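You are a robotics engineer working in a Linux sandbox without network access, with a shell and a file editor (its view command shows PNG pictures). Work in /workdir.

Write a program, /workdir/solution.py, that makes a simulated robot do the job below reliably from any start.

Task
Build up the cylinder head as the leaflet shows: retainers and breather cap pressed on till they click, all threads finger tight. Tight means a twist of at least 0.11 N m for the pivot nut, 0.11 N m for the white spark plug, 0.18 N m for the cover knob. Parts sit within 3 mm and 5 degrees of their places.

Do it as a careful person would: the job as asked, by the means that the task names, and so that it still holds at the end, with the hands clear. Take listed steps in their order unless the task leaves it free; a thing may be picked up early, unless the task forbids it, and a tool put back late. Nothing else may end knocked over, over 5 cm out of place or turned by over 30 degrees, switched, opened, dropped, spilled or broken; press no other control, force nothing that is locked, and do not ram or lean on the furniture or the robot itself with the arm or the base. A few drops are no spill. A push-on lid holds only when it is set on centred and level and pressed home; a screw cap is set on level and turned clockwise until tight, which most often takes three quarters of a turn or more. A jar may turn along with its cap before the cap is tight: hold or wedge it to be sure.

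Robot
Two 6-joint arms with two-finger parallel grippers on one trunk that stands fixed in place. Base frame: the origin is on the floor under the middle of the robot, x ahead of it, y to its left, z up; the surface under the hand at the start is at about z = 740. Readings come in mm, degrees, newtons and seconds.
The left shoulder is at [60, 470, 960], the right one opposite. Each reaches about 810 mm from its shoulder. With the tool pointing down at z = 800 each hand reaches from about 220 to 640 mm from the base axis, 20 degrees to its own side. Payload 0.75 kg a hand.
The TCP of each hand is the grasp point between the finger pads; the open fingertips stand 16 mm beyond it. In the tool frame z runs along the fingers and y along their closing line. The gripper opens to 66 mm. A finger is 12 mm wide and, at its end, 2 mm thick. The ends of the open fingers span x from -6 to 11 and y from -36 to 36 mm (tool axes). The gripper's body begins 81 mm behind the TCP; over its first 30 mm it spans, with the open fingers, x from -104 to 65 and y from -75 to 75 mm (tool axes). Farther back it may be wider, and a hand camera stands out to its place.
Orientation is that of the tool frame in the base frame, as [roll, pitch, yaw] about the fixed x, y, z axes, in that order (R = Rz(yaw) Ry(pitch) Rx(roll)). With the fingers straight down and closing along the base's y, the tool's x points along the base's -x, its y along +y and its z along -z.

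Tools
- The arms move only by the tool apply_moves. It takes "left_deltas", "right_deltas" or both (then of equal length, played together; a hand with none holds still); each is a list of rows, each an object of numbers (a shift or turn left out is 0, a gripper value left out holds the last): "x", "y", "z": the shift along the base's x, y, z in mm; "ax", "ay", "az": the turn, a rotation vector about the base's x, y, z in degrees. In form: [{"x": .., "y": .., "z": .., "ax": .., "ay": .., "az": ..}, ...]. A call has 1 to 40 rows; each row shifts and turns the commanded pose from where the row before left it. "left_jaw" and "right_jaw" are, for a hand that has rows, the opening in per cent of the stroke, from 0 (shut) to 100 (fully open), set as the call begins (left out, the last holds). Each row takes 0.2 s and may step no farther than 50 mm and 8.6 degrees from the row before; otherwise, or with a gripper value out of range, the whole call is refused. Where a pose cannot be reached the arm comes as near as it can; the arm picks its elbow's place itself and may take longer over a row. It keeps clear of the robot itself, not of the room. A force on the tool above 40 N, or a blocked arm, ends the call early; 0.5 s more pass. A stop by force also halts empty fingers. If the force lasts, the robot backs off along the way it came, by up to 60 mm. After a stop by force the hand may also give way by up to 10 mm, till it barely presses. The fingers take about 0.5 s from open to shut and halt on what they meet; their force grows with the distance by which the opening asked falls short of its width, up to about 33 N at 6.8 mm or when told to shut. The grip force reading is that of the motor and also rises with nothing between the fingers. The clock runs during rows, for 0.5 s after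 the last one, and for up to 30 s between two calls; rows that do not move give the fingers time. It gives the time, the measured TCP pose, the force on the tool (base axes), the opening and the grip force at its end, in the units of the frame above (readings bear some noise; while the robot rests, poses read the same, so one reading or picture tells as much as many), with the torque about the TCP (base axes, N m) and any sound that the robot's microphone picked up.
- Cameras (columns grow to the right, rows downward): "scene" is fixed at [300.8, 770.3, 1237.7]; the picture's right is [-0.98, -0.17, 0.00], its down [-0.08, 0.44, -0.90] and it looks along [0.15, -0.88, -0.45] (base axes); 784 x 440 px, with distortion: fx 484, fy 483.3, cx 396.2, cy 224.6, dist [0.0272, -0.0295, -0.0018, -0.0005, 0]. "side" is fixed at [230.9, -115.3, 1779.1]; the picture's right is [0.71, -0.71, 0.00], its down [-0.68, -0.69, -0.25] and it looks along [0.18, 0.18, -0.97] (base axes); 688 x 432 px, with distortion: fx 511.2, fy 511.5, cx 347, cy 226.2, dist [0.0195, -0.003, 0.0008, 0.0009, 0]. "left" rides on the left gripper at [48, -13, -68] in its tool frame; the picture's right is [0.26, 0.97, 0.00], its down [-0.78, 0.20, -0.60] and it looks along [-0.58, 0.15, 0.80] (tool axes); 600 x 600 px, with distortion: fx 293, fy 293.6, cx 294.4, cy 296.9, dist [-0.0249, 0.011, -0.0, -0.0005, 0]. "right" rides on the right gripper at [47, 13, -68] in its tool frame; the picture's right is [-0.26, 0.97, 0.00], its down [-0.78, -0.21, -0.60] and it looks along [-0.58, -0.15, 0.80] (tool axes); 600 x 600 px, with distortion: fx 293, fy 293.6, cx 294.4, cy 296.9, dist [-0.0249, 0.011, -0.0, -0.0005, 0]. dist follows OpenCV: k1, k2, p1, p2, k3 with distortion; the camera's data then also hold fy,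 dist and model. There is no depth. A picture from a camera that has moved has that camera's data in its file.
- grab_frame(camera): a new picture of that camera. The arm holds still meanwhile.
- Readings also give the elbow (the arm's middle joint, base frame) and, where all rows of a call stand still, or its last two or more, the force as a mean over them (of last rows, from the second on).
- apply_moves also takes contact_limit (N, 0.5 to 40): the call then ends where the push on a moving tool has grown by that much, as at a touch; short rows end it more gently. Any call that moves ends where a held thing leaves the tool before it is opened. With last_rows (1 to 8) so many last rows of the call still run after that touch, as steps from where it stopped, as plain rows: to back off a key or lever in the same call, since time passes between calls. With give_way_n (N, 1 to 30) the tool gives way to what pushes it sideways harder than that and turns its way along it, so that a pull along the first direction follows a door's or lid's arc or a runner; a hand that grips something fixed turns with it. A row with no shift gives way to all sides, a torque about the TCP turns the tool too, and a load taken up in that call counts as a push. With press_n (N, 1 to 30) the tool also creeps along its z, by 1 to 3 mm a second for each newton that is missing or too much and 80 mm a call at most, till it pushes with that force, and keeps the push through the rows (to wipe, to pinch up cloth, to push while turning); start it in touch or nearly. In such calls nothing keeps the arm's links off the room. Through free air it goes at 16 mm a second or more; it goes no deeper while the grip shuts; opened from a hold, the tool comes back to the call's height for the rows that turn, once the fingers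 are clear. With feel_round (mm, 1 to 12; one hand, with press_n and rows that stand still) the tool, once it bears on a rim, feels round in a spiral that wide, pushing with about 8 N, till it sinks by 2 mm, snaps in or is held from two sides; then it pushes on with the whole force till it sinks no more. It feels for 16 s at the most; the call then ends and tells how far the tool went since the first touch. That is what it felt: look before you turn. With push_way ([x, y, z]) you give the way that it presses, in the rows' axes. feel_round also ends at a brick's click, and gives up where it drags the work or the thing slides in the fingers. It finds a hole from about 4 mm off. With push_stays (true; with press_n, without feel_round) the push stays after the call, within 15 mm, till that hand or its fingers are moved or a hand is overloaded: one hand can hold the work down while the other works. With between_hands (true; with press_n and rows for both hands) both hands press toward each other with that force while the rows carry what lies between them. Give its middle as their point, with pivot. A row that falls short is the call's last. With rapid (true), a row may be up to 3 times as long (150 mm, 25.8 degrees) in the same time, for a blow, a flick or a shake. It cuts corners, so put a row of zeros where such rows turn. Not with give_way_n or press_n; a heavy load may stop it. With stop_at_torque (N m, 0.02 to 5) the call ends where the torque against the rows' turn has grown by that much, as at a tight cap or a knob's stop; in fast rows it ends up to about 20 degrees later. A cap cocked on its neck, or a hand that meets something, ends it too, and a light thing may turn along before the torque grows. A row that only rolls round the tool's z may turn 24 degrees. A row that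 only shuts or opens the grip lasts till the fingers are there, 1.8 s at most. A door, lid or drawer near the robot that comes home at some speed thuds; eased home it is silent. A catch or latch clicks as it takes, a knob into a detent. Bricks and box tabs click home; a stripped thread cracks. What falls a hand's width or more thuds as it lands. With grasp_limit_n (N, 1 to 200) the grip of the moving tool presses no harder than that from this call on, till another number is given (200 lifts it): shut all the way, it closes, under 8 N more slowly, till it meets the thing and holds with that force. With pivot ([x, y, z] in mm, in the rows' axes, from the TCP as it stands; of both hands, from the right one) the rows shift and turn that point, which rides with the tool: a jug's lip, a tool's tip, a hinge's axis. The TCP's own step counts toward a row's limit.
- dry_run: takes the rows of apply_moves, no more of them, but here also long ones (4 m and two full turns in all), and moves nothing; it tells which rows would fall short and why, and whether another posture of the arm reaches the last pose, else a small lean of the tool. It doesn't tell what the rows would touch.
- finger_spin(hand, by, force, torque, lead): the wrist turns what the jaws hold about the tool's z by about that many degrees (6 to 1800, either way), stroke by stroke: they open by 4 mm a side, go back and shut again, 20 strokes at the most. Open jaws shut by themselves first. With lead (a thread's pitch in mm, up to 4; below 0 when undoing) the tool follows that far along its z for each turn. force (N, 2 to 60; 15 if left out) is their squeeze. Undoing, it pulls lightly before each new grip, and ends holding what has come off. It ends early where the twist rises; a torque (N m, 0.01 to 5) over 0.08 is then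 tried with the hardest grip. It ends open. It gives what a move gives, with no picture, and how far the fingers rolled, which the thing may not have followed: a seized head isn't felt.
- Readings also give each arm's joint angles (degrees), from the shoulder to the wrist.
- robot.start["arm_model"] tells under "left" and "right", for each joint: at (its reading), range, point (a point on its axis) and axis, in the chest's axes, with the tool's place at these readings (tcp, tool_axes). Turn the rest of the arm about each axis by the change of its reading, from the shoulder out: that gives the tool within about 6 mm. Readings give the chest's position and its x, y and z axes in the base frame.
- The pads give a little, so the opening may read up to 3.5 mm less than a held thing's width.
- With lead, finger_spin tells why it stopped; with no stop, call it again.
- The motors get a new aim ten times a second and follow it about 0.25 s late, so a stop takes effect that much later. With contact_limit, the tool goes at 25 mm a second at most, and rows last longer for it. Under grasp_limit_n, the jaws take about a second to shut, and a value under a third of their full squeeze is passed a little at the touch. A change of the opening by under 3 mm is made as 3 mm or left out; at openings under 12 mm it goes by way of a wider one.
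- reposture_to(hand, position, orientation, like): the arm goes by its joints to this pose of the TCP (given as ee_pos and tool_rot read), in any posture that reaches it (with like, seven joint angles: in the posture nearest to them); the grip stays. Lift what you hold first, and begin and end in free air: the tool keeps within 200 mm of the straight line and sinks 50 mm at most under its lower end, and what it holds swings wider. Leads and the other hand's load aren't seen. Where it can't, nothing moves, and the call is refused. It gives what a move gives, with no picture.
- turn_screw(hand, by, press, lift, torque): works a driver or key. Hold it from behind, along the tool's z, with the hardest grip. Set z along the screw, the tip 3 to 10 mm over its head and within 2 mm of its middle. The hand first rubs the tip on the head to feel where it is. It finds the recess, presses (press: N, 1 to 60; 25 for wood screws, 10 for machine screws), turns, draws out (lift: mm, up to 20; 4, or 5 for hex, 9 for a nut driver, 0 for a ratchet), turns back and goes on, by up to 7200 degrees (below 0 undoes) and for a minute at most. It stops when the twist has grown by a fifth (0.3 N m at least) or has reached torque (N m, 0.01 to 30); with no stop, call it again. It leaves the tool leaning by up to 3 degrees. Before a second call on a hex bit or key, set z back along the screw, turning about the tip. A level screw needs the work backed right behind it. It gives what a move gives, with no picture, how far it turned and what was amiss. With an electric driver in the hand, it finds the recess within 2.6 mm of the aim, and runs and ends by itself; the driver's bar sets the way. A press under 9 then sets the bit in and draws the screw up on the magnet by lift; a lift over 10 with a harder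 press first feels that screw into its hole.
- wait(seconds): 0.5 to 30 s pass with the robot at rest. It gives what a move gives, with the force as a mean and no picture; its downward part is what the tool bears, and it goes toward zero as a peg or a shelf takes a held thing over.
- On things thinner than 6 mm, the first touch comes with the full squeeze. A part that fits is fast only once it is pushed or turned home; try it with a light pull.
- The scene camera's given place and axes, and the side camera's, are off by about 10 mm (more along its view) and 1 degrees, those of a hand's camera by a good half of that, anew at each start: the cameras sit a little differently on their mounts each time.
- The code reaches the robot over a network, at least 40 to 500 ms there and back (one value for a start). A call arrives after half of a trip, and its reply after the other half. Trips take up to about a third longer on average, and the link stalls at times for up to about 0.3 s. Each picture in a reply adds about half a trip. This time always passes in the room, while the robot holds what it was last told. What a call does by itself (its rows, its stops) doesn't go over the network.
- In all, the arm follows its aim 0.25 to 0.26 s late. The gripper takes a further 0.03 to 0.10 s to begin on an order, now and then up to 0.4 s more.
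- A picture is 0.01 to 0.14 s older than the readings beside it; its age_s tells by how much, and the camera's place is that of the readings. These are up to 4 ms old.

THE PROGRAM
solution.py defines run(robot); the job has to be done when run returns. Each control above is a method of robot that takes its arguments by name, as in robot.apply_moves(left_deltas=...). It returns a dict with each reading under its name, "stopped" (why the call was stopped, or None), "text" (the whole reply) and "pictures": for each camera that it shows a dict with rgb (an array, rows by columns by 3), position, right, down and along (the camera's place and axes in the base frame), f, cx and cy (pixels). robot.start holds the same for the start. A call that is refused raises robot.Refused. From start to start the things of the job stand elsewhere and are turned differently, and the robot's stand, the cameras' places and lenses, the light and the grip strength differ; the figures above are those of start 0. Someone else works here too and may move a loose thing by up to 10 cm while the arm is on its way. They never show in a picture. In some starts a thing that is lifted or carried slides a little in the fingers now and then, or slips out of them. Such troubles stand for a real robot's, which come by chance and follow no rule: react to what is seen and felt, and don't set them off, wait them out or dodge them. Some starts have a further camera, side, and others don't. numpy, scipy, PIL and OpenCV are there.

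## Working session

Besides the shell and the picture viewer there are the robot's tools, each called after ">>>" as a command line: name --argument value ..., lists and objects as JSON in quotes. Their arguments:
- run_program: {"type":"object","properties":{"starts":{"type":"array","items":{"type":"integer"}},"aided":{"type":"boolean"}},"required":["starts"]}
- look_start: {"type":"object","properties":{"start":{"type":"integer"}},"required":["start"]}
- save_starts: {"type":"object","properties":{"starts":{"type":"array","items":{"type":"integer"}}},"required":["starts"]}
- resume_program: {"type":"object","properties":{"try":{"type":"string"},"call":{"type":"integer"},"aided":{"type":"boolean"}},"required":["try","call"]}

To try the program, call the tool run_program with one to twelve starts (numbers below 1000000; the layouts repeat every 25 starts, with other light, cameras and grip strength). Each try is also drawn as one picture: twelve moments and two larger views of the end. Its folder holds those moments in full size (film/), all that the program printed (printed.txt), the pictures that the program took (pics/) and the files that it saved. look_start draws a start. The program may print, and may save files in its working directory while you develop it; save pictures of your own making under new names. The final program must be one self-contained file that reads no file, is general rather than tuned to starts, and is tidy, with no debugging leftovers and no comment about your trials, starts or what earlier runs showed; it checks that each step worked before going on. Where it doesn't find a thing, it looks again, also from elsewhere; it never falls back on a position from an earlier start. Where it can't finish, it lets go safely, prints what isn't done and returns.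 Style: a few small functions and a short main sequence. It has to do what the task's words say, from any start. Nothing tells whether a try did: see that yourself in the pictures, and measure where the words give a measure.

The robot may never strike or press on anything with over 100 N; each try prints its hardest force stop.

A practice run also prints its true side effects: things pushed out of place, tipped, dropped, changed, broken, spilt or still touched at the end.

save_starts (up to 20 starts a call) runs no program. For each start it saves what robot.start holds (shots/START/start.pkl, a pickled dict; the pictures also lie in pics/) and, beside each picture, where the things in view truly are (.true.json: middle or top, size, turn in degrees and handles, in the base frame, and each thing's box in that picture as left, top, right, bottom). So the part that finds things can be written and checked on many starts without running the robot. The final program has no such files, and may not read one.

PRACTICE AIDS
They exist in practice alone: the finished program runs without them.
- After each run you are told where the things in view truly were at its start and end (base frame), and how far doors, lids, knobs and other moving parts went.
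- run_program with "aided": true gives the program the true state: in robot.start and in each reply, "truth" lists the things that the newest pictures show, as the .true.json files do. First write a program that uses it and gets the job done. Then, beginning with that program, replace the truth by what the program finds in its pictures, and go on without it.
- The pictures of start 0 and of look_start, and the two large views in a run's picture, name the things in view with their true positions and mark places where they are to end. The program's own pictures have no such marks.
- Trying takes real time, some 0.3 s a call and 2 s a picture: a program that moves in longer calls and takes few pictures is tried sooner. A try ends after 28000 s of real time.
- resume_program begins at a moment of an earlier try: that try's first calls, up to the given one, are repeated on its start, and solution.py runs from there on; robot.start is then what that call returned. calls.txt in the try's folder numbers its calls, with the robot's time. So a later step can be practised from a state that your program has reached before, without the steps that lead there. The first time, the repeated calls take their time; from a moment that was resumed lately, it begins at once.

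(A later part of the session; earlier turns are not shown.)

```bash
cd /workdir && for s in 50 51 54; do echo "--- $s"; sed -n '/ drag /,$p' runs/025_start$s/log.txt | sed 's/  */ /g' | cut -c1-190; done
```

```text
--- 50
24 drag left [ 17.5 21.3 149.5] tilt 153.0 yaw 110 [-41.4 48.1 49.3 -12.6 57.8 34.7]
37 gripped F [3.6, -2.7, 0.1] T [-0.06, 0.18, -0.14] gap 7.3 ([505.0, 0.0, 824.0], -90.0)
38 pulled [-2.7 2.8 -0.2] push [0. 0. 0. 0. 0. 0.] err [-1.2 -1. 1.3 -0.1 1.5 0.2] F [21.6, -17.1, -1.1] T [-0.49, -0.12, -0.07] gap 7.5 
39 pulled [-24.3 14. 0.4] push [-0.7 -0.6 0.8 -0.1 0.9 0.1] err [-1.8 0.2 -0.4 -0.5 0.7 0.5] F [16.1, -8.0, -1.9] T [-0.42, -0.1, 0.13] gap 7.5 
40 pulled [-24.6 14.2 0.3] push [-1.8 -0.5 0.5 -0.4 1.3 0.4] err [-1.8 0.2 -0.4 -0.4 0.6 0.1] F [23.7, -11.0, -0.1] T [-0.38, -0.03, 0.21] gap 7.5 
41 pulled [-29.5 15.1 0.2] push [-2.9 -0.3 0.3 -0.6 1.6 0.4] err [-1.6 0.2 -0.1 -0.6 -1. -0.3] F [5.5, 7.7, -3.8] T [-0.3, -0.06, 0.13] gap 7.3 
42 pulled [-29.2 14.8 -0.1] push [-3.8 -0.2 0.3 -1. 1. 0.3] err [-1.6 0.2 -0.1 -0.5 -0.9 -0.4] F [7.4, 11.6, 3.9] T [-0.07, -0.02, 0.03] gap 7.3 
43 pulled [-28.9 14.5 -0.4] push [-4.8 -0.1 0.2 -1.3 0.5 0. ] err [-1.5 0.1 0. -0.8 -0.9 0.4] F [8.9, 13.3, 5.5] T [0.08, 0.18, -0.06] gap 7.3 
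45 STOP stopped in row 3 (left hand): the arm was blocked; the commanded pose is now the measured one
45 relaxed [-29.1 14.9 0. ] F [-3.9, 2.9, 0.1] T [-0.03, -0.08, 0.0] gap 7.3 
46 seen 0.7154471544715447 [-28.6 12. 0. ] tilt 0.0 yaw 3 ([477.0, 12.0, 824.0], -87.0) pad [ 17.5 21.3 137.5]
47 pulled [ 4.8 -4.4 -1. ] push [0. 0. 0. 0. 0. 0.] err [ 1.2 0.6 -0.8 0. -1.5 -0. ] F [-26.2, 20.9, 4.2] T [0.02, -0.22, 0.03] gap 7.3 
48 pulled [ 22.4 -14.2 -1.1] push [ 0.7 0.3 -0.5 0. -0.9 -0. ] err [ 1.9 -0.1 0. 0.4 -0.5 0.4] F [-25.8, 17.6, 2.2] T [0.03, -0.19, 0.01] gap 7.3 
49 pulled [ 23.8 -14.7 -1.3] push [ 1.8 0.3 -0.5 0.3 -1.2 0.2] err [ 1.8 -0.4 0.5 0.6 -0.6 -0.2] F [-12.7, 1.0, 6.4] T [0.4, 0.52, -0.16] gap 7.3 
50 pulled [ 23.8 -14.6 -1.1] push [ 2.9 0.1 -0.2 0.6 -1.6 0.1] err [ 1.7 0. -0.3 0.8 0.2 -0.2] F [-5.5, -8.6, 1.2] T [0.26, 0.22, -0.2] gap 7.3 
51 pulled [ 23.9 -14.4 -1.1] push [ 3.9 0.1 -0.4 1.1 -1.5 -0.1] err [ 1.7 -0.2 0.1 0.7 -0.3 0.1] F [-30.8, 11.8, -0.8] T [-0.2, -0.12, -0.15] gap 7.3 
52 pulled [ 24.1 -14.2 -0.9] push [ 5. -0. -0.3 1.5 -1.7 -0. ] err [ 1.7 -0.3 0.4 0.6 -0.5 0.2] F [-9.6, -8.8, -1.3] T [0.24, 0.46, -0.11] gap 7.3 
54 STOP stopped in row 3 (left hand): the arm was blocked; the commanded pose is now the measured one
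54 relaxed [ 23.8 -15. -0. ] F [-9.1, 6.6, -2.9] T [-0.1, -0.33, -0.02] gap 7.3 
55 seen 0.7426778242677824 [ 21.2 -11.1 -0.1] tilt 0.0 yaw -2 ([499.0, 2.0, 824.0], -89.0) pad [ 18.6 18. 136.5]
56 pulled [-7.1 7.5 0.4] push [0. 0. 0. 0. 0. 0.] err [ 0. -0.8 1. 0.2 1.3 0.2] F [24.3, -23.9, -3.4] T [-0.01, 0.04, -0.03] gap 7.3 
57 pulled [-26.6 25.8 0.5] push [ 0. -0.5 0.6 0.1 0.8 0.1] err [-0. -0.1 0.1 0.4 0.6 -0.5] F [20.4, -20.2, -4.1] T [0.05, -0.13, 0.0] gap 7.3 
58 relaxed [-26.4 25.8 0. ] F [1.9, -0.3, 0.1] T [0.05, -0.11, 0.03] gap 7.3 
59 seen 0.7172131147540983 [-25.8 22.8 0.1] tilt 0.0 yaw 2 ([473.0, 25.0, 824.0], -86.0) pad [ 17.8 20.2 137.1]
60 pulled [-11.1 12.4 0.1] push [0. 0. 0. 0. 0. 0.] err [ 0.2 -0.8 1.1 0.4 0.8 0.2] F [19.3, -20.2, -6.7] T [0.04, -0.08, 0.02] gap 7.3 
61 pulled [-30. 34.8 0.2] push [ 0.1 -0.5 0.6 0.2 0.5 0.1] err [ 0.4 -0.3 0.3 0.2 0.8 0.2] F [19.7, -20.8, -1.1] T [0.01, 0.03, -0.04] gap 7.3 
62 pulled [-30.6 35.8 0.3] push [ 0.4 -0.7 0.8 0.3 1. 0.2] err [ 0.3 -0.1 0.1 0.3 0.7 -0.3] F [17.6, -19.5, -4.0] T [-0.44, -0.28, 0.19] gap 7.3 
63 pulled [-31.8 37.3 0.5] push [ 0.6 -0.7 0.8 0.6 1.4 0. ] err [ 0.3 0.1 -0.2 0.1 0.5 -0. ] F [15.1, -18.1, -3.2] T [-0.34, -0.45, 0.04] gap 7.3 
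64 relaxed [-31.7 37.3 0. ] F [2.3, -2.2, 0.5] T [0.15, -0.1, 0.1] gap 7.3 
65 seen 0.7285714285714285 [-32.3 36.4 0.3] tilt 0.0 yaw 0 ([439.0, 59.0, 824.0], -86.0) pad [ 17.6 21.2 137.2]
68 end 0.8642384105960265 [ 63.6 -62.8 -0.3] tilt 0.0 yaw -3 ([439.0, 59.0, 824.0], -86.0)
--- 51
24 drag right [-52.5 0. 106.5] tilt 180.0 yaw 180 [42.5 29.4 87.4 1.5 62.9 38.5]
32 gripped F [4.9, 4.6, 2.8] T [-0.25, 0.07, -0.06] gap 31.8 ([455.0, -150.0, 824.0], -90.0)
33 pulled [-3.1 -1.6 0.5] push [0. 0. 0. 0. 0. 0.] err [ 1.5 -0.3 0.6 0.5 2. 0.1] F [21.8, 15.7, -7.3] T [-0.23, 0.03, 0.08] gap 31.8 
35 STOP stopped in row 4 (right hand): the held thing left the tool; the commanded pose is now the measured one
35 relaxed [-46.8 -2.5 -0. ] F [-0.8, -0.8, -1.2] T [0.07, -0.03, -0.03] gap 0.0 
36 seen 0.7452471482889734 [-4.4 -3.2 -0.2] tilt 0.0 yaw 0 ([451.0, -152.0, 824.0], -89.0) pad [-98.5 0.4 96.3]
37 pulled [ 11. -11.4 0.2] push [0. 0. 0. 0. 0. 0.] err [ 0.2 -0.1 0.1 -0. -0.3 0.2] F [-0.6, -0.2, -1.6] T [-0.01, 0.07, -0.11] gap 0.0 
38 pulled [ 20.4 -19.5 0.1] push [ 0.1 -0. 0.1 -0. -0.2 0.1] err [-0. -0. 0.1 0. 0. -0.1] F [4.7, 5.7, -1.8] T [-0.01, 0.1, -0.14] gap 0.0 
38 relaxed [ 20.4 -19.5 0. ] F [4.7, 5.7, -1.8] T [-0.01, 0.1, -0.14] gap 0.0 
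39 seen 0.6682808716707022 [-0.8 0. 0. ] tilt 0.0 yaw 0 ([451.0, -152.0, 824.0], -89.0) pad [-77.5 -18.8 96.7]
40 pulled [7.6 6.7 2.2] push [0. 0. 0. 0. 0. 0.] err [ 0. 0.4 -0.2 0.2 -1. -0.1] F [-13.6, -13.1, 8.6] T [0.04, -0.1, 0.04] gap 0.0 
42 STOP stopped in row 4 (right hand): the force on the tool passed its limit at 40 N (the readings are from after the stop); the commanded pose is now the measured one
42 relaxed [10.9 10.5 0. ] F [-4.1, -1.6, -1.3] T [0.07, -0.07, -0.03] gap 0.0 
43 seen 0.7602339181286549 [3.8 3.8 0. ] tilt 0.0 yaw -0 ([455.0, -149.0, 824.0], -90.0) pad [-70.5 -12.2 98.7]
46 end 0.9012925969447708 [ 1.4 -0.7 0.2] tilt 0.0 yaw 0 ([457.0, -145.0, 824.0], -90.0)
--- 54
24 drag right [ 19.2 -16.7 149. ] tilt 180.0 yaw -110 [ 33.3 44.5 51.7 0.4 82.8 -41.3]
36 gripped F [-3.3, -1.9, -1.8] T [0.14, -0.18, 0.04] gap 7.4 ([505.0, -150.0, 824.0], -90.0)
37 pulled [-4.5 -3.1 0.6] push [0. 0. 0. 0. 0. 0.] err [ 1.2 -0.4 0.8 0.2 1.9 0.7] F [28.5, 15.9, -0.4] T [0.07, 0.41, 0.22] gap 7.6 
38 pulled [-30.2 -11.7 0.8] push [ 0.7 -0.2 0.5 0.1 1.1 0.4] err [ 1.5 -0.1 0.3 0.5 0.1 -0.1] F [23.9, 8.7, -0.5] T [0.07, 0.33, 0.1] gap 7.4 
39 pulled [-30.5 -11.7 0.9] push [ 1.6 -0.3 0.6 0.4 1.2 0.4] err [ 1.4 0. 0.1 0.6 0.2 -0.2] F [27.9, 9.1, -0.4] T [0.11, 0.18, 0.18] gap 7.4 
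40 pulled [-31.7 -11.8 0.8] push [ 2.4 -0.3 0.7 0.8 1.3 0.3] err [ 1.4 0.3 -0.3 0.6 0.4 -0.1] F [27.4, 7.2, 0.7] T [-0.02, 0.15, 0.1] gap 7.4 
41 pulled [-32.7 -11.9 0.8] push [ 3.3 -0.1 0.5 1.1 1.5 0.2] err [ 1.3 0.3 -0.4 0.6 0.2 -0. ] F [10.3, -6.5, -1.3] T [0.46, -0.39, 0.01] gap 7.4 
42 pulled [-33. -11.7 0.9] push [4. 0.1 0.2 1.5 1.6 0.2] err [ 1.2 -0.1 0.4 0.7 -0.7 -0. ] F [13.4, -8.7, -0.5] T [0.22, -0.05, 0.1] gap 7.4 
43 pulled [-33. -11.6 0.9] push [4.8 0. 0.5 1.9 1.2 0.2] err [ 1.2 0.1 0. 0.8 -0.3 -0. ] F [23.8, -3.6, 1.6] T [-0.15, 0.16, 0.05] gap 7.4 
44 pulled [-33.1 -11.2 1. ] push [5.5 0.1 0.5 2.4 1. 0.1] err [ 1.2 0.1 -0. 0.7 -0.2 -0. ] F [8.9, -14.9, 0.9] T [-0.01, -0.24, 0.11] gap 7.4 
46 STOP stopped in row 2 (right hand): the arm was blocked; the commanded pose is now the measured one
46 relaxed [-33.1 -11.9 0. ] F [-2.4, -2.3, -0.9] T [0.13, 0.05, -0.01] gap 7.4 
47 seen 0.7789968652037618 [-33.4 -9.7 -0.1] tilt 0.0 yaw -2 ([473.0, -160.0, 824.0], -92.0) pad [ 18.1 -21.7 138.5]
48 pulled [ 2.5 4.7 -1. ] push [0. 0. 0. 0. 0. 0.] err [ 0.9 0.5 -1.3 0.6 -1.9 0.1] F [-24.7, -20.5, 0.9] T [-0.05, -0.16, 0.12] gap 7.4 
50 STOP stopped in row 4 (right hand): the held thing left the tool; the commanded pose is now the measured one
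50 relaxed [ 9.4 33. 0. ] F [-0.2, 0.2, -0.5] T [-0.04, 0.06, -0.02] gap 0.0 
51 seen 0.8260211800302572 [ 1. 0.3 -0.1] tilt 0.0 yaw -0 ([474.0, -160.0, 824.0], -92.0) pad [ 26.3 11.1 142.6]
52 pulled [ 15.9 -19.5 1.6] push [0. 0. 0. 0. 0. 0.] err [ 0. 0. 0.3 -0. -0.2 -0.2] F [-8.3, -5.6, -0.2] T [0.06, -0.07, -0.08] gap 0.0 
53 pulled [ 29.1 -41.3 -3.3] push [ 0. 0. 0.2 -0. -0.1 -0.1] err [ 0.1 -0.1 -0.5 -0.1 0.3 0.2] F [1.7, 0.8, 1.6] T [-0.04, 0.09, -0.07] gap 0.0 
53 relaxed [ 29.1 -41.3 -0. ] F [1.7, 0.8, 1.6] T [-0.04, 0.09, -0.07] gap 0.0 
54 seen 0.7486725663716814 [0.2 0.2 0. ] tilt 0.0 yaw 0 ([474.0, -160.0, 824.0], -92.0) pad [ 54.8 -30.1 139.7]
57 end 0.8613053613053613 [31.8 10.4 0.1] tilt 0.0 yaw 2 ([474.0, -160.0, 824.0], -92.0)
```

```bash
cd /workdir && for s in 52 53 61; do echo "--- $s"; sed -n '/OFFSET/,$p' runs/025_start$s/log.txt | grep -B1 -A0 -h "lowered\|twisted\|PULL\|OFFSET\|inspect" | grep -v '^--' | sed 's/  */ /g; s/dhold.*gap/gap/' | cut -c1-150; done
```

```text
--- 52
37 OFFSET 3
39 gauge 0.91 SLID [ 20.6 -22. 146.2] tilt 9.0 yaw 109 gap 15.0 |true [ 21. -24. 154.] err [-0. 1.1 -1.5] yaw -100 tilt 9
39 lowered -0.3690529186874585 F [3.6, 3.3, 10.4] T [0.11, 0.21, 0.01] gap 15.0 
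41 PULL plain [ 0.3 11. 12.2] F [-0.3, 0.1, -5.2] T [-0.09, -0.09, -0.03] gap 15.0 
46 gauge 0.83 [ 19.7 -22.8 146.6] tilt 0.1 yaw 105 gap 15.0 |true [ 20. -25. 155.] err [-0.3 2.2 -2.1] yaw -104 tilt 1
46 lowered -0.04608480660400005 F [-1.5, -1.3, 8.7] T [0.02, 0.09, -0.02] gap 15.0 
49 gauge 0.75 [ 17.5 -27.1 145.5] tilt 1.9 yaw 61 gap 15.0 |true [ 16. -29. 154.] err [ 1.6 2.1 -2.2] yaw -146 tilt 9
49 twisted F [5.4, 0.9, 3.9] T [-0.03, 0.19, 0.11] gap 15.0 
51 PULL twisted [2.9 5.3 9.1] F [2.3, 1.5, -3.2] T [-0.08, 0.12, -0.04] gap 15.0 
62 gauge 0.91 [ 20.3 -20. 152.1] tilt 1.0 yaw 105 gap 15.0 |true [ 20. -22. 161.] err [ 0.2 2. -2.6] yaw -104 tilt 2
62 OFFSET 2.2
64 gauge 0.88 [ 17.5 -21.1 146.1] tilt 0.7 yaw 106 gap 15.0 |true [ 17. -23. 155.] err [ 0.5 1.8 -2.6] yaw -104 tilt 2
64 lowered -0.4828926929071429 F [3.1, 2.1, 7.7] T [-0.11, 0.12, 0.0] gap 15.0 
66 PULL plain [0.9 5. 8.7] F [3.6, 1.1, -3.5] T [-0.13, 0.05, -0.02] gap 15.0 
79 gauge 0.89 [ 17. -21.7 146.1] tilt 0.5 yaw 105 gap 15.0 |true [ 17. -23. 155.] err [ 0.1 1.3 -2.6] yaw -104 tilt 2
79 lowered -0.4674019920188073 F [-0.7, 0.9, 6.0] T [-0.02, 0.07, -0.08] gap 15.0 
82 gauge 0.75 [ 14.4 -23. 146.4] tilt 0.5 yaw 60 gap 15.0 |true [ 13. -24. 155.] err [ 1.4 0.9 -2.3] yaw -148 tilt 2
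82 twisted F [8.0, 3.0, 3.6] T [-0.02, 0.13, 0.1] gap 15.0 
84 PULL twisted [2.8 1.7 8.5] F [0.4, 0.1, -5.3] T [-0.06, -0.11, 0.06] gap 15.0 
89 gauge 0.85 [ 18.8 -19.9 152.3] tilt 0.4 yaw 104 gap 15.0 |true [ 18. -22. 161.] err [ 0.8 2.1 -2.4] yaw -105 tilt 2
89 OFFSET 1.5
91 gauge 0.89 [ 17.2 -21.8 146.2] tilt 0.4 yaw 105 gap 15.0 |true [ 17. -24. 155.] err [ 0.2 2.3 -2.5] yaw -104 tilt 3
91 lowered -0.3897246694686203 F [-1.3, 0.1, 4.0] T [-0.06, -0.07, -0.09] gap 15.0 
93 PULL plain [2. 3.7 8.1] F [2.2, 1.0, -4.8] T [-0.02, -0.07, -0.08] gap 15.0 
106 gauge 0.86 [ 15.6 -22.7 146.1] tilt 0.4 yaw 105 gap 15.0 |true [ 15. -24. 155.] err [ 0.6 1.3 -2.6] yaw -104 tilt 2
106 lowered -0.4626067905801676 F [-4.7, -3.0, 4.2] T [0.08, -0.05, -0.07] gap 15.0 
109 gauge 0.76 [ 13.2 -24.6 145.9] tilt 0.9 yaw 61 gap 15.0 |true [ 11. -26. 155.] err [ 2.2 1.5 -2.8] yaw -147 tilt 1
109 twisted F [8.8, 4.4, 1.9] T [-0.02, 0.13, 0.12] gap 15.0 
111 PULL twisted [2.7 2.4 7.5] F [-0.3, 0.5, -5.0] T [-0.07, 0.05, -0.03] gap 15.0 
120 gauge 0.88 [ 18.5 -20.2 150.3] tilt 0.4 yaw 105 gap 15.0 |true [ 18. -22. 159.] err [ 0.5 1.8 -2.4] yaw -104 tilt 2
120 OFFSET 0.8
122 gauge 0.83 [ 16.3 -22.4 145.7] tilt 0.2 yaw 105 gap 15.0 |true [ 16. -25. 155.] err [ 0.3 2.6 -3. ] yaw -103 tilt 1
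122 lowered -0.9367011726775161 F [2.3, 1.1, 6.8] T [-0.01, 0.17, -0.07] gap 15.0 
124 PULL plain [1.1 3.8 9.5] F [0.7, 0.8, -5.3] T [-0.05, -0.09, -0.08] gap 15.0 
131 gauge 0.92 [ 15.5 -21.8 145.7] tilt 0.8 yaw 106 gap 15.0 |true [ 15. -24. 155.] err [ 0.4 2.2 -3. ] yaw -103 tilt 2
131 lowered -0.9013541521465243 F [0.0, 0.7, 5.3] T [-0.09, 0.04, -0.07] gap 15.0 
134 gauge 0.86 [ 13. -24.3 145.7] tilt 1.0 yaw 61 gap 15.0 |true [ 11. -25. 155.] err [ 1.9 0.8 -3. ] yaw -147 tilt 3
134 twisted F [8.4, 4.5, 4.0] T [-0.04, 0.12, 0.08] gap 15.0 
136 PULL twisted [3.1 2.4 8.1] F [4.1, 2.1, -3.4] T [-0.08, 0.12, -0.03] gap 15.0 
141 gauge 0.86 [ 18.3 -20. 151.2] tilt 0.6 yaw 105 gap 15.0 |true [ 18. -22. 160.] err [ 0.2 1.9 -2.5] yaw -103 tilt 2
141 OFFSET 0
143 gauge 0.87 [ 15.2 -21.6 145.8] tilt 0.1 yaw 105 gap 15.0 |true [ 15. -24. 155.] err [ 0.2 2.4 -2.9] yaw -103 tilt 2
143 lowered -0.7833392391746941 F [-0.6, 1.6, 4.9] T [0.03, -0.05, -0.13] gap 15.0 
145 PULL plain [1.6 4.2 9.1] F [-0.7, 0.6, -4.5] T [0.01, -0.06, -0.09] gap 15.0 
160 gauge 0.88 [ 16.1 -21.8 145.7] tilt 0.0 yaw 106 gap 15.0 |true [ 16. -24. 155.] err [ 0.1 2.2 -3. ] yaw -102 tilt 2
160 lowered -0.9389601837394821 F [0.0, 1.5, 5.7] T [-0.04, 0.18, -0.1] gap 15.0 
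163 gauge 0.84 [ 15.1 -26.1 145.7] tilt 0.7 yaw 61 gap 15.0 |true [ 13. -27. 155.] err [ 2.1 1. -3. ] yaw -146 tilt 2
163 twisted F [8.4, 3.4, 3.4] T [-0.07, 0.15, 0.12] gap 15.0 
165 PULL twisted [3.2 2.1 8. ] F [-0.2, 0.9, -4.4] T [-0.11, 0.06, -0.07] gap 15.0 
166 gauge 0.86 [ 18.1 -24.1 153.8] tilt 1.1 yaw 62 gap 15.0 |true [ 16. -25. 163.] err [ 2. 0.9 -2.9] yaw -146 tilt 3
170 inspect 0.76 False [ 8.8 -14.7 139.2] tilt 8.4 yaw 58 |true [ -8. -140. 8.] err [ 16.9 126.2 137.4] yaw -91 tilt 95
 File "/workdir/dev/exp1.py", line 43, in nut
 let_go(arm,6);inspect(arm,part,about(end[:3,3],-45*Z)@end)
 ~~~~~~~^^^^^^^^^^^^^^^^^^^^^^^^^^^^^^^^^^^^^
 File "/workdir/src/job.py", line 218, in inspect
--- 53
44 OFFSET 3
46 gauge 0.92 [ 18. 23.6 148.7] tilt 0.6 yaw -14 gap 13.2 |true [ 18. 23. 155.] err [-0.1 0.5 0. ] yaw 136 tilt 2
46 lowered 2.125618421605452 F [-5.2, 4.9, 6.0] T [-0.11, -0.08, -0.07] gap 13.2 
48 PULL plain [ 1.2 -0.4 9.5] F [1.1, -0.6, -4.3] T [-0.11, -0.05, -0.03] gap 13.2 
55 gauge 0.91 [ 17.6 23.6 148.7] tilt 0.5 yaw -15 gap 13.2 |true [ 17. 23. 155.] err [ 0.6 0.6 -0. ] yaw 136 tilt 2
55 lowered 2.071845037890313 F [3.1, -3.2, 10.8] T [0.11, 0.06, -0.11] gap 13.2 
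58 gauge 0.92 [ 18.4 25.1 148.6] tilt 2.2 yaw -59 gap 13.2 |true [ 18. 25. 155.] err [ 0.2 0.2 -0.1] yaw 91 tilt 2
58 twisted F [9.1, -8.4, 3.8] T [-0.02, 0.11, 0.12] gap 13.2 
60 PULL twisted [ 1.6 -0.1 8.4] F [3.6, -2.6, -3.7] T [0.09, 0.07, -0.06] gap 13.2 
69 gauge 0.96 [ 18.5 22.5 150.9] tilt 1.9 yaw -15 gap 13.2 |true [ 18. 22. 157.] err [0.3 0.5 0.1] yaw 135 tilt 1
69 OFFSET 2.2
71 gauge 0.92 [ 17.4 23.3 148.6] tilt 1.9 yaw -15 gap 13.2 |true [ 17. 23. 155.] err [ 0.2 0.3 -0.1] yaw 136 tilt 1
71 lowered 1.979855704870289 F [3.8, -2.5, 10.6] T [0.02, 0.11, -0.02] gap 13.2 
73 PULL plain [0.4 0. 9.1] F [1.7, -1.6, -3.0] T [0.06, 0.12, -0.07] gap 13.2 
80 gauge 0.94 [ 17.3 22.7 148.5] tilt 1.5 yaw -15 gap 13.2 |true [ 17. 22. 155.] err [ 0.1 0.7 -0.2] yaw 136 tilt 1
80 lowered 1.8582039044648866 F [5.1, -4.0, 11.4] T [0.04, 0.09, 0.0] gap 13.2 
83 gauge 0.86 [ 18.8 22.8 148.4] tilt 3.4 yaw -59 gap 13.2 |true [ 18. 23. 155.] err [ 0.5 0.1 -0.3] yaw 91 tilt 1
83 twisted F [4.4, -5.4, 5.5] T [0.03, -0.08, 0.11] gap 13.2 
85 PULL twisted [ 0.8 -0.7 5.5] F [0.6, -2.1, -4.7] T [0.05, 0.09, -0.02] gap 13.2 
90 gauge 0.95 [ 17.4 21.6 151.1] tilt 1.2 yaw -15 gap 13.2 |true [ 17. 21. 157.] err [0.5 0.5 0.4] yaw 135 tilt 3
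90 OFFSET 1.5
92 gauge 0.91 [ 18.1 20.5 146.4] tilt 1.1 yaw -15 gap 13.3 |true [ 18. 20. 153.] err [ 0.1 0.3 -0.3] yaw 135 tilt 0
92 lowered -0.16024380143210237 F [-1.5, 1.0, 5.2] T [-0.05, 0.04, 0.02] gap 13.3 
94 PULL plain [ 1. -0.7 8.2] F [1.4, -1.0, -2.9] T [0.05, 0.1, -0.13] gap 13.3 
99 gauge 0.86 [ 18. 20.5 146.7] tilt 1.2 yaw -15 gap 13.3 |true [ 18. 20. 153.] err [ 0. 0.4 -0. ] yaw 135 tilt 0
99 lowered 0.10054302834353734 F [4.2, -3.5, 8.4] T [-0.01, 0.07, -0.11] gap 13.3 
102 gauge 0.88 [ 18.2 20.8 146.2] tilt 1.6 yaw -59 gap 13.3 |true [ 18. 20. 153.] err [ 0. 0.6 -0.5] yaw 91 tilt 0
102 twisted F [6.7, -5.6, 0.8] T [-0.24, 0.17, 0.1] gap 13.3 
104 PULL twisted [-0.2 -0.1 0.1] F [-4.8, 4.7, -16.4] T [-0.31, -0.01, -0.04] gap 13.3 
105 gauge 0.87 [ 18.2 20.7 146.3] tilt 1.7 yaw -59 gap 13.3 |true [ 18. 20. 153.] err [ 0.1 0.6 -0.4] yaw 90 tilt 0
109 inspect 0.87 True [ 18.2 20.3 146.1] tilt 0.8 yaw -60 |true [ 18. 20. 153.] err [ 0.1 0.4 -0.6] yaw 91 tilt 0
--- 61
47 OFFSET 3
49 gauge 0.91 [ 12.8 -19.9 147.6] tilt 1.2 yaw -32 gap 12.9 |true [ 11. -18. 155.] err [ 2. -1.9 -1.1] yaw 57 tilt 1
49 lowered 0.9535459423709085 F [-3.5, -5.1, 11.4] T [0.02, -0.01, 0.1] gap 12.9 
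51 PULL plain [13.2 1.9 18.2] F [0.3, 0.4, -4.6] T [0.09, 0.04, -0.11] gap 12.9 
56 gauge 0.90 [ 12.9 -19.5 147.4] tilt 0.6 yaw -31 gap 12.9 |true [ 11. -18. 155.] err [ 2. -1.5 -1.3] yaw 58 tilt 0
56 lowered 0.7682572803241783 F [-2.4, -3.6, 10.9] T [0.06, -0.14, 0.02] gap 12.9 
59 gauge 0.91 [ 11.1 -14.3 148.3] tilt 2.9 yaw -76 gap 12.9 |true [ 11. -13. 155.] err [ 0.2 -1.6 -0.4] yaw 13 tilt 2
59 twisted F [-4.1, -6.4, 8.5] T [-0.06, -0.16, 0.14] gap 12.9 
61 PULL twisted [11.1 -5.5 14.8] F [0.4, -0.2, -4.5] T [0.16, 0.0, -0.03] gap 12.9 
64 gauge 0.90 [ 15.3 -20.3 151.4] tilt 0.8 yaw -30 gap 12.9 |true [ 13. -19. 159.] err [ 2.4 -1.3 -1.3] yaw 59 tilt 0
64 OFFSET 2.2
66 gauge 0.89 [ 13.1 -19.8 147.4] tilt 1.3 yaw -30 gap 12.9 |true [ 11. -18. 155.] err [ 2.2 -1.8 -1.3] yaw 59 tilt 1
66 lowered 0.8434726254103566 F [-0.1, -0.3, 10.8] T [-0.2, -0.07, 0.02] gap 12.9 
68 PULL plain [12.6 1.9 19.1] F [2.4, 1.5, -3.3] T [0.13, 0.12, 0.05] gap 12.9 
75 gauge 0.89 [ 13.3 -20.3 147.4] tilt 1.2 yaw -31 gap 12.9 |true [ 11. -19. 155.] err [ 2.3 -1.4 -1.3] yaw 58 tilt 1
75 lowered 0.7853042000473067 F [-0.7, -2.9, 11.2] T [-0.06, -0.09, 0.07] gap 12.9 
78 gauge 0.91 [ 10.6 -15.8 148.2] tilt 3.0 yaw -76 gap 12.9 |true [ 10. -15. 155.] err [ 0.6 -1.1 -0.5] yaw 13 tilt 2
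78 twisted F [-4.2, -6.8, 9.5] T [-0.06, -0.15, 0.15] gap 12.9 
80 PULL twisted [10.7 -6.7 12.6] F [0.4, -0.7, -4.7] T [0.13, 0.07, 0.11] gap 12.9 
85 gauge 0.91 [ 16.2 -20.6 151.2] tilt 0.2 yaw -30 gap 12.9 |true [ 14. -19. 159.] err [ 2.1 -1.6 -1.5] yaw 59 tilt 1
85 OFFSET 1.5
87 gauge 0.91 [ 13.4 -20.3 147.3] tilt 0.6 yaw -31 gap 12.9 |true [ 11. -18. 155.] err [ 2.4 -2.4 -1.4] yaw 59 tilt 0
87 lowered 0.67217970975355 F [-1.4, -1.2, 10.4] T [-0.09, -0.1, -0.1] gap 12.9 
89 PULL plain [13.1 2.4 19.6] F [-0.4, -0.4, -5.3] T [0.21, 0.08, -0.03] gap 12.9 
96 gauge 0.89 [ 13.8 -19.1 147.1] tilt 0.8 yaw -31 gap 12.9 |true [ 11. -17. 155.] err [ 2.9 -2.2 -1.6] yaw 58 tilt 0
96 lowered 0.4631348171787977 F [-0.1, -1.5, 10.4] T [-0.09, 0.02, -0.03] gap 12.9 
99 gauge 0.90 [ 11.6 -13.1 148.2] tilt 2.7 yaw -76 gap 12.9 |true [ 11. -12. 155.] err [ 0.6 -1.4 -0.6] yaw 13 tilt 2
99 twisted F [-3.1, -6.9, 10.3] T [-0.07, -0.15, 0.16] gap 12.9 
101 PULL twisted [10.3 -3.6 15.8] F [1.0, 1.7, -3.4] T [0.13, -0.06, -0.02] gap 12.9 
104 gauge 0.91 [ 17. -20. 150.4] tilt 0.2 yaw -30 gap 12.9 |true [ 15. -18. 158.] err [ 2. -2. -1.3] yaw 60 tilt 0
104 OFFSET 0.8
106 gauge 0.89 [ 14.9 -19.6 147.3] tilt 1.0 yaw -30 gap 12.9 |true [ 13. -18. 155.] err [ 2. -1.7 -1.4] yaw 59 tilt 0
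106 lowered 0.7099320870730139 F [-2.2, -4.1, 10.7] T [-0.01, -0.04, 0.09] gap 12.9 
108 PULL plain [13. 1.1 18.2] F [0.6, -0.4, -4.4] T [0.08, 0.15, 0.06] gap 12.9 
115 gauge 0.87 [ 14.7 -19.6 147.2] tilt 1.0 yaw -31 gap 12.9 |true [ 12. -18. 155.] err [ 2.8 -1.6 -1.5] yaw 58 tilt 0
115 lowered 0.5668539396071708 F [-0.9, -0.8, 8.8] T [-0.09, -0.14, 0.03] gap 12.9 
118 gauge 0.85 [ 12.3 -14.5 148.2] tilt 2.7 yaw -76 gap 12.9 |true [ 12. -14. 155.] err [ 0.4 -0.8 -0.5] yaw 13 tilt 2
118 twisted F [-5.0, -8.1, 8.7] T [-0.09, -0.1, 0.17] gap 12.9 
120 PULL twisted [11.3 -6. 15.7] F [-0.8, -0.7, -5.1] T [0.16, -0.03, -0.07] gap 12.9 
125 gauge 0.91 [ 18.4 -19.5 151.1] tilt 0.1 yaw -30 gap 12.9 |true [ 16. -18. 159.] err [ 2.4 -1.5 -1.6] yaw 60 tilt 1
125 OFFSET 0
127 gauge 0.91 [ 15.7 -19.3 147. ] tilt 1.1 yaw -31 gap 12.9 |true [ 13. -17. 155.] err [ 2.7 -2.4 -1.7] yaw 59 tilt 0
127 lowered 0.41960443747171894 F [2.4, 1.5, 9.8] T [-0.04, -0.01, 0.01] gap 12.9 
129 PULL plain [13.2 1.9 19.3] F [-0.5, -0.2, -4.6] T [0.1, 0.09, -0.01] gap 12.9 
134 gauge 0.86 [ 16.2 -19.7 147.3] tilt 0.8 yaw -31 gap 12.9 |true [ 14. -18. 155.] err [ 2.3 -1.7 -1.4] yaw 58 tilt 1
134 lowered 0.6655263032281766 F [-0.6, -1.9, 10.8] T [0.01, -0.16, 0.11] gap 12.9 
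137 gauge 0.89 [ 14.3 -14.8 148.3] tilt 2.5 yaw -76 gap 12.9 |true [ 14. -14. 155.] err [ 0.4 -1. -0.5] yaw 13 tilt 2
137 twisted F [-4.4, -7.0, 10.0] T [-0.05, -0.12, 0.17] gap 12.9 
139 PULL twisted [10.7 -5.5 13.5] F [-0.8, -0.5, -5.3] T [0.19, -0.04, -0.01] gap 12.9 
140 gauge 0.90 [ 25.5 -21. 161.4] tilt 2.1 yaw -75 gap 12.9 |true [ 25. -20. 168.] err [ 0.2 -0.9 -0.3] yaw 14 tilt 2
144 inspect 0.44 False [ 17.5 -20. 145.7] tilt 0.3 yaw -75 |true [ 42. -16. 104.] err [-24.4 -4. 48. ] yaw 13 tilt 95
 File "/workdir/dev/exp1.py", line 43, in nut
 let_go(arm,6);inspect(arm,part,about(end[:3,3],-45*Z)@end)
 ~~~~~~~^^^^^^^^^^^^^^^^^^^^^^^^^^^^^^^^^^^^^
 File "/workdir/src/job.py", line 218, in inspect
```

```bash
cd /workdir && for s in 52 61 53; do echo "--- $s"; sed -n '/ plan /,/OFFSET/p' runs/025_start$s/log.txt | sed 's/  */ /g' | cut -c1-190; done; python3 tools/over.py 025_start52 170 2.9 4 29 32 141 143 025_start61:33 36 125 127
```

```text
--- 52
24 plan nut right cost 13 lean 36 w 13.5 gap 28.6 final True tilt 36
26 confirm [-127. 352.2 0. ] tilt 0.0 yaw -96 0.57 |true [-127. 351. 7.] err [-0. 1.2 -0.7] yaw -127 tilt 0
28 near 0.92 miss [-2.7 1.3 -2.1] |true [-127. 351. 7.] err [ 0.1 1.7 -0.7] yaw -127 tilt 0
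30 near 0.91 miss [-0.2 0. -0.3] |true [-127. 351. 7.] err [ 0.4 2. -0.7] yaw -127 tilt 0
33 gauge 0.95 [-126.6 352.5 35.5] tilt 2.7 yaw 84 dhold [-0. -0. 0.] [0. 0. 0.] gap 15.0 |true [-127. 350. 42.] err [ 0.4 2.1 -0.2] yaw -123 tilt 0
35 gauge 0.96 [ 16.8 -20.9 165.6] tilt 1.0 yaw 105 dhold [-0.2 -0. -0. ] [-0.1 0.6 0. ] gap 15.0 |true [ 17. -22. 173.] err [-0.2 1.2 -1.1] yaw -102 tilt 3
37 gauge 0.96 [ 20.7 -19.9 152.3] tilt 0.3 yaw 105 dhold [-0. -0. 0.1] [ 0. -0.2 -0.1] gap 15.0 |true [ 20. -21. 159.] err [ 0.7 1.2 -0.4] yaw -102 tilt 3
37 OFFSET 3
--- 61
24 plan nut right cost 17 lean 45 w 13.5 gap 28.6 final True tilt 45
26 confirm [-19.7 348.1 0. ] tilt 0.0 yaw -135 0.52 |true [-18. 347. 7.] err [-1.7 1.1 -0.7] yaw 135 tilt 0
28 near 0.97 miss [-0. 0.3 -2.9] |true [-18. 347. 7.] err [-1. 1.5 -0.7] yaw 135 tilt 0
30 weak look right None
30 near 0.78 miss [ 1.3 2.6 -0.7] |true [-18. 347. 7.] err [ 1.2 3.8 -0.6] yaw 135 tilt 0
32 weak look right None
32 near 0.83 miss [-2.2 0.7 -0.4] |true [-18. 347. 7.] err [ 0.9 3.1 -0.6] yaw 135 tilt 0
34 weak look right None
34 near 0.84 miss [-0.2 0.4 -0.2] |true [-18. 347. 7.] err [ 1.5 2.5 -0.6] yaw 135 tilt 0
39 gauge 0.86 [-18.4 346.6 34.5] tilt 2.5 yaw 42 dhold [-0. 0. 0.] [0. 0. 0.] gap 12.9 |true [-18. 344. 41.] err [-0.1 2.6 -0.2] yaw 130 tilt 3
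41 gauge 0.89 [ 17.7 -20.8 161. ] tilt 1.1 yaw -30 dhold [-0.2 -0. -0. ] [0.1 0.5 0. ] gap 12.9 |true [ 16. -19. 168.] err [ 1.8 -1.7 -0.7] yaw 59 tilt 1
43 gauge 0.88 [ 14.1 -20.3 147.8] tilt 1.6 yaw -31 dhold [-0.3 -0. 0. ] [ 0.1 0.7 -0. ] gap 12.9 |true [ 12. -19. 155.] err [ 2.3 -1.2 -0.9] yaw 58 tilt 1
45 gauge 0.91 [ 14.5 -19.5 150.2] tilt 1.0 yaw -31 dhold [-0.3 -0. 0. ] [ 0.1 0.7 -0. ] gap 12.9 |true [ 12. -18. 158.] err [ 2.6 -1.4 -1.5] yaw 58 tilt 1
47 gauge 0.91 [ 14.7 -20.5 150.9] tilt 1.0 yaw -31 dhold [-0.3 -0. 0. ] [0.1 0.6 0. ] gap 12.9 |true [ 13. -19. 158.] err [ 1.7 -1.4 -0.8] yaw 58 tilt 1
47 OFFSET 3
--- 53
24 plan nut left cost 6 lean 0 w 13.5 gap 25.6 final True tilt 0
27 confirm [ 57.2 313.2 0. ] tilt 0.0 yaw -50 0.55 |true [ 57. 312. 7.] err [ 0.2 1.2 -0.7] yaw 160 tilt 0
29 weak look left None
29 near 0.94 miss [ 1. -0. 4.1] |true [ 57. 312. 7.] err [ 0.2 1.2 -0.7] yaw 160 tilt 0
31 weak look left None
31 near 0.93 miss [-1. 0.5 1.6] |true [ 57. 312. 7.] err [-0.3 1.4 -0.7] yaw 160 tilt 0
33 weak look left None
33 near 0.85 miss [ 0.2 -1.5 1.8] |true [ 57. 312. 7.] err [-0.3 1.2 -0.7] yaw 160 tilt 0
35 weak look left None
35 near 0.90 miss [1.8 0.4 1.1] |true [ 57. 312. 7.] err [-0.1 1.1 -0.7] yaw 160 tilt 0
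37 weak look left None
37 near 0.91 miss [-0.7 -0.3 -0. ] |true [ 57. 312. 7.] err [-0.2 1.2 -0.7] yaw 160 tilt 0
40 gauge 0.96 [ 58.5 313.6 41. ] tilt 3.7 yaw 11 dhold [0. 0. 0.] [0. 0. 0.] gap 13.2 |true [ 58. 312. 48.] err [ 0.1 1.4 -0.7] yaw 161 tilt 2
42 gauge 0.97 [ 19.1 18.5 169.5] tilt 0.6 yaw -15 dhold [-0.2 0. -0. ] [ 0. 0.7 -0.1] gap 13.2 |true [ 19. 18. 176.] err [ 0.1 0.4 -0.2] yaw 135 tilt 3
44 gauge 0.92 [ 18.5 23.1 151.2] tilt 0.5 yaw -15 dhold [-0.2 0. -0. ] [-0. 0.7 -0. ] gap 13.2 |true [ 18. 23. 158.] err [ 0.4 0.1 -0.5] yaw 136 tilt 2
44 OFFSET 3Traceback (most recent call last):
  File "/workdir/tools/over.py", line 25, in <module>
    E=EE[run]=EE.get(run) or entries(run);e=E[int(a.rstrip('n'))];p=picture(e)
                                            ~^^^^^^^^^^^^^^^^^^^^
KeyError: 29
```

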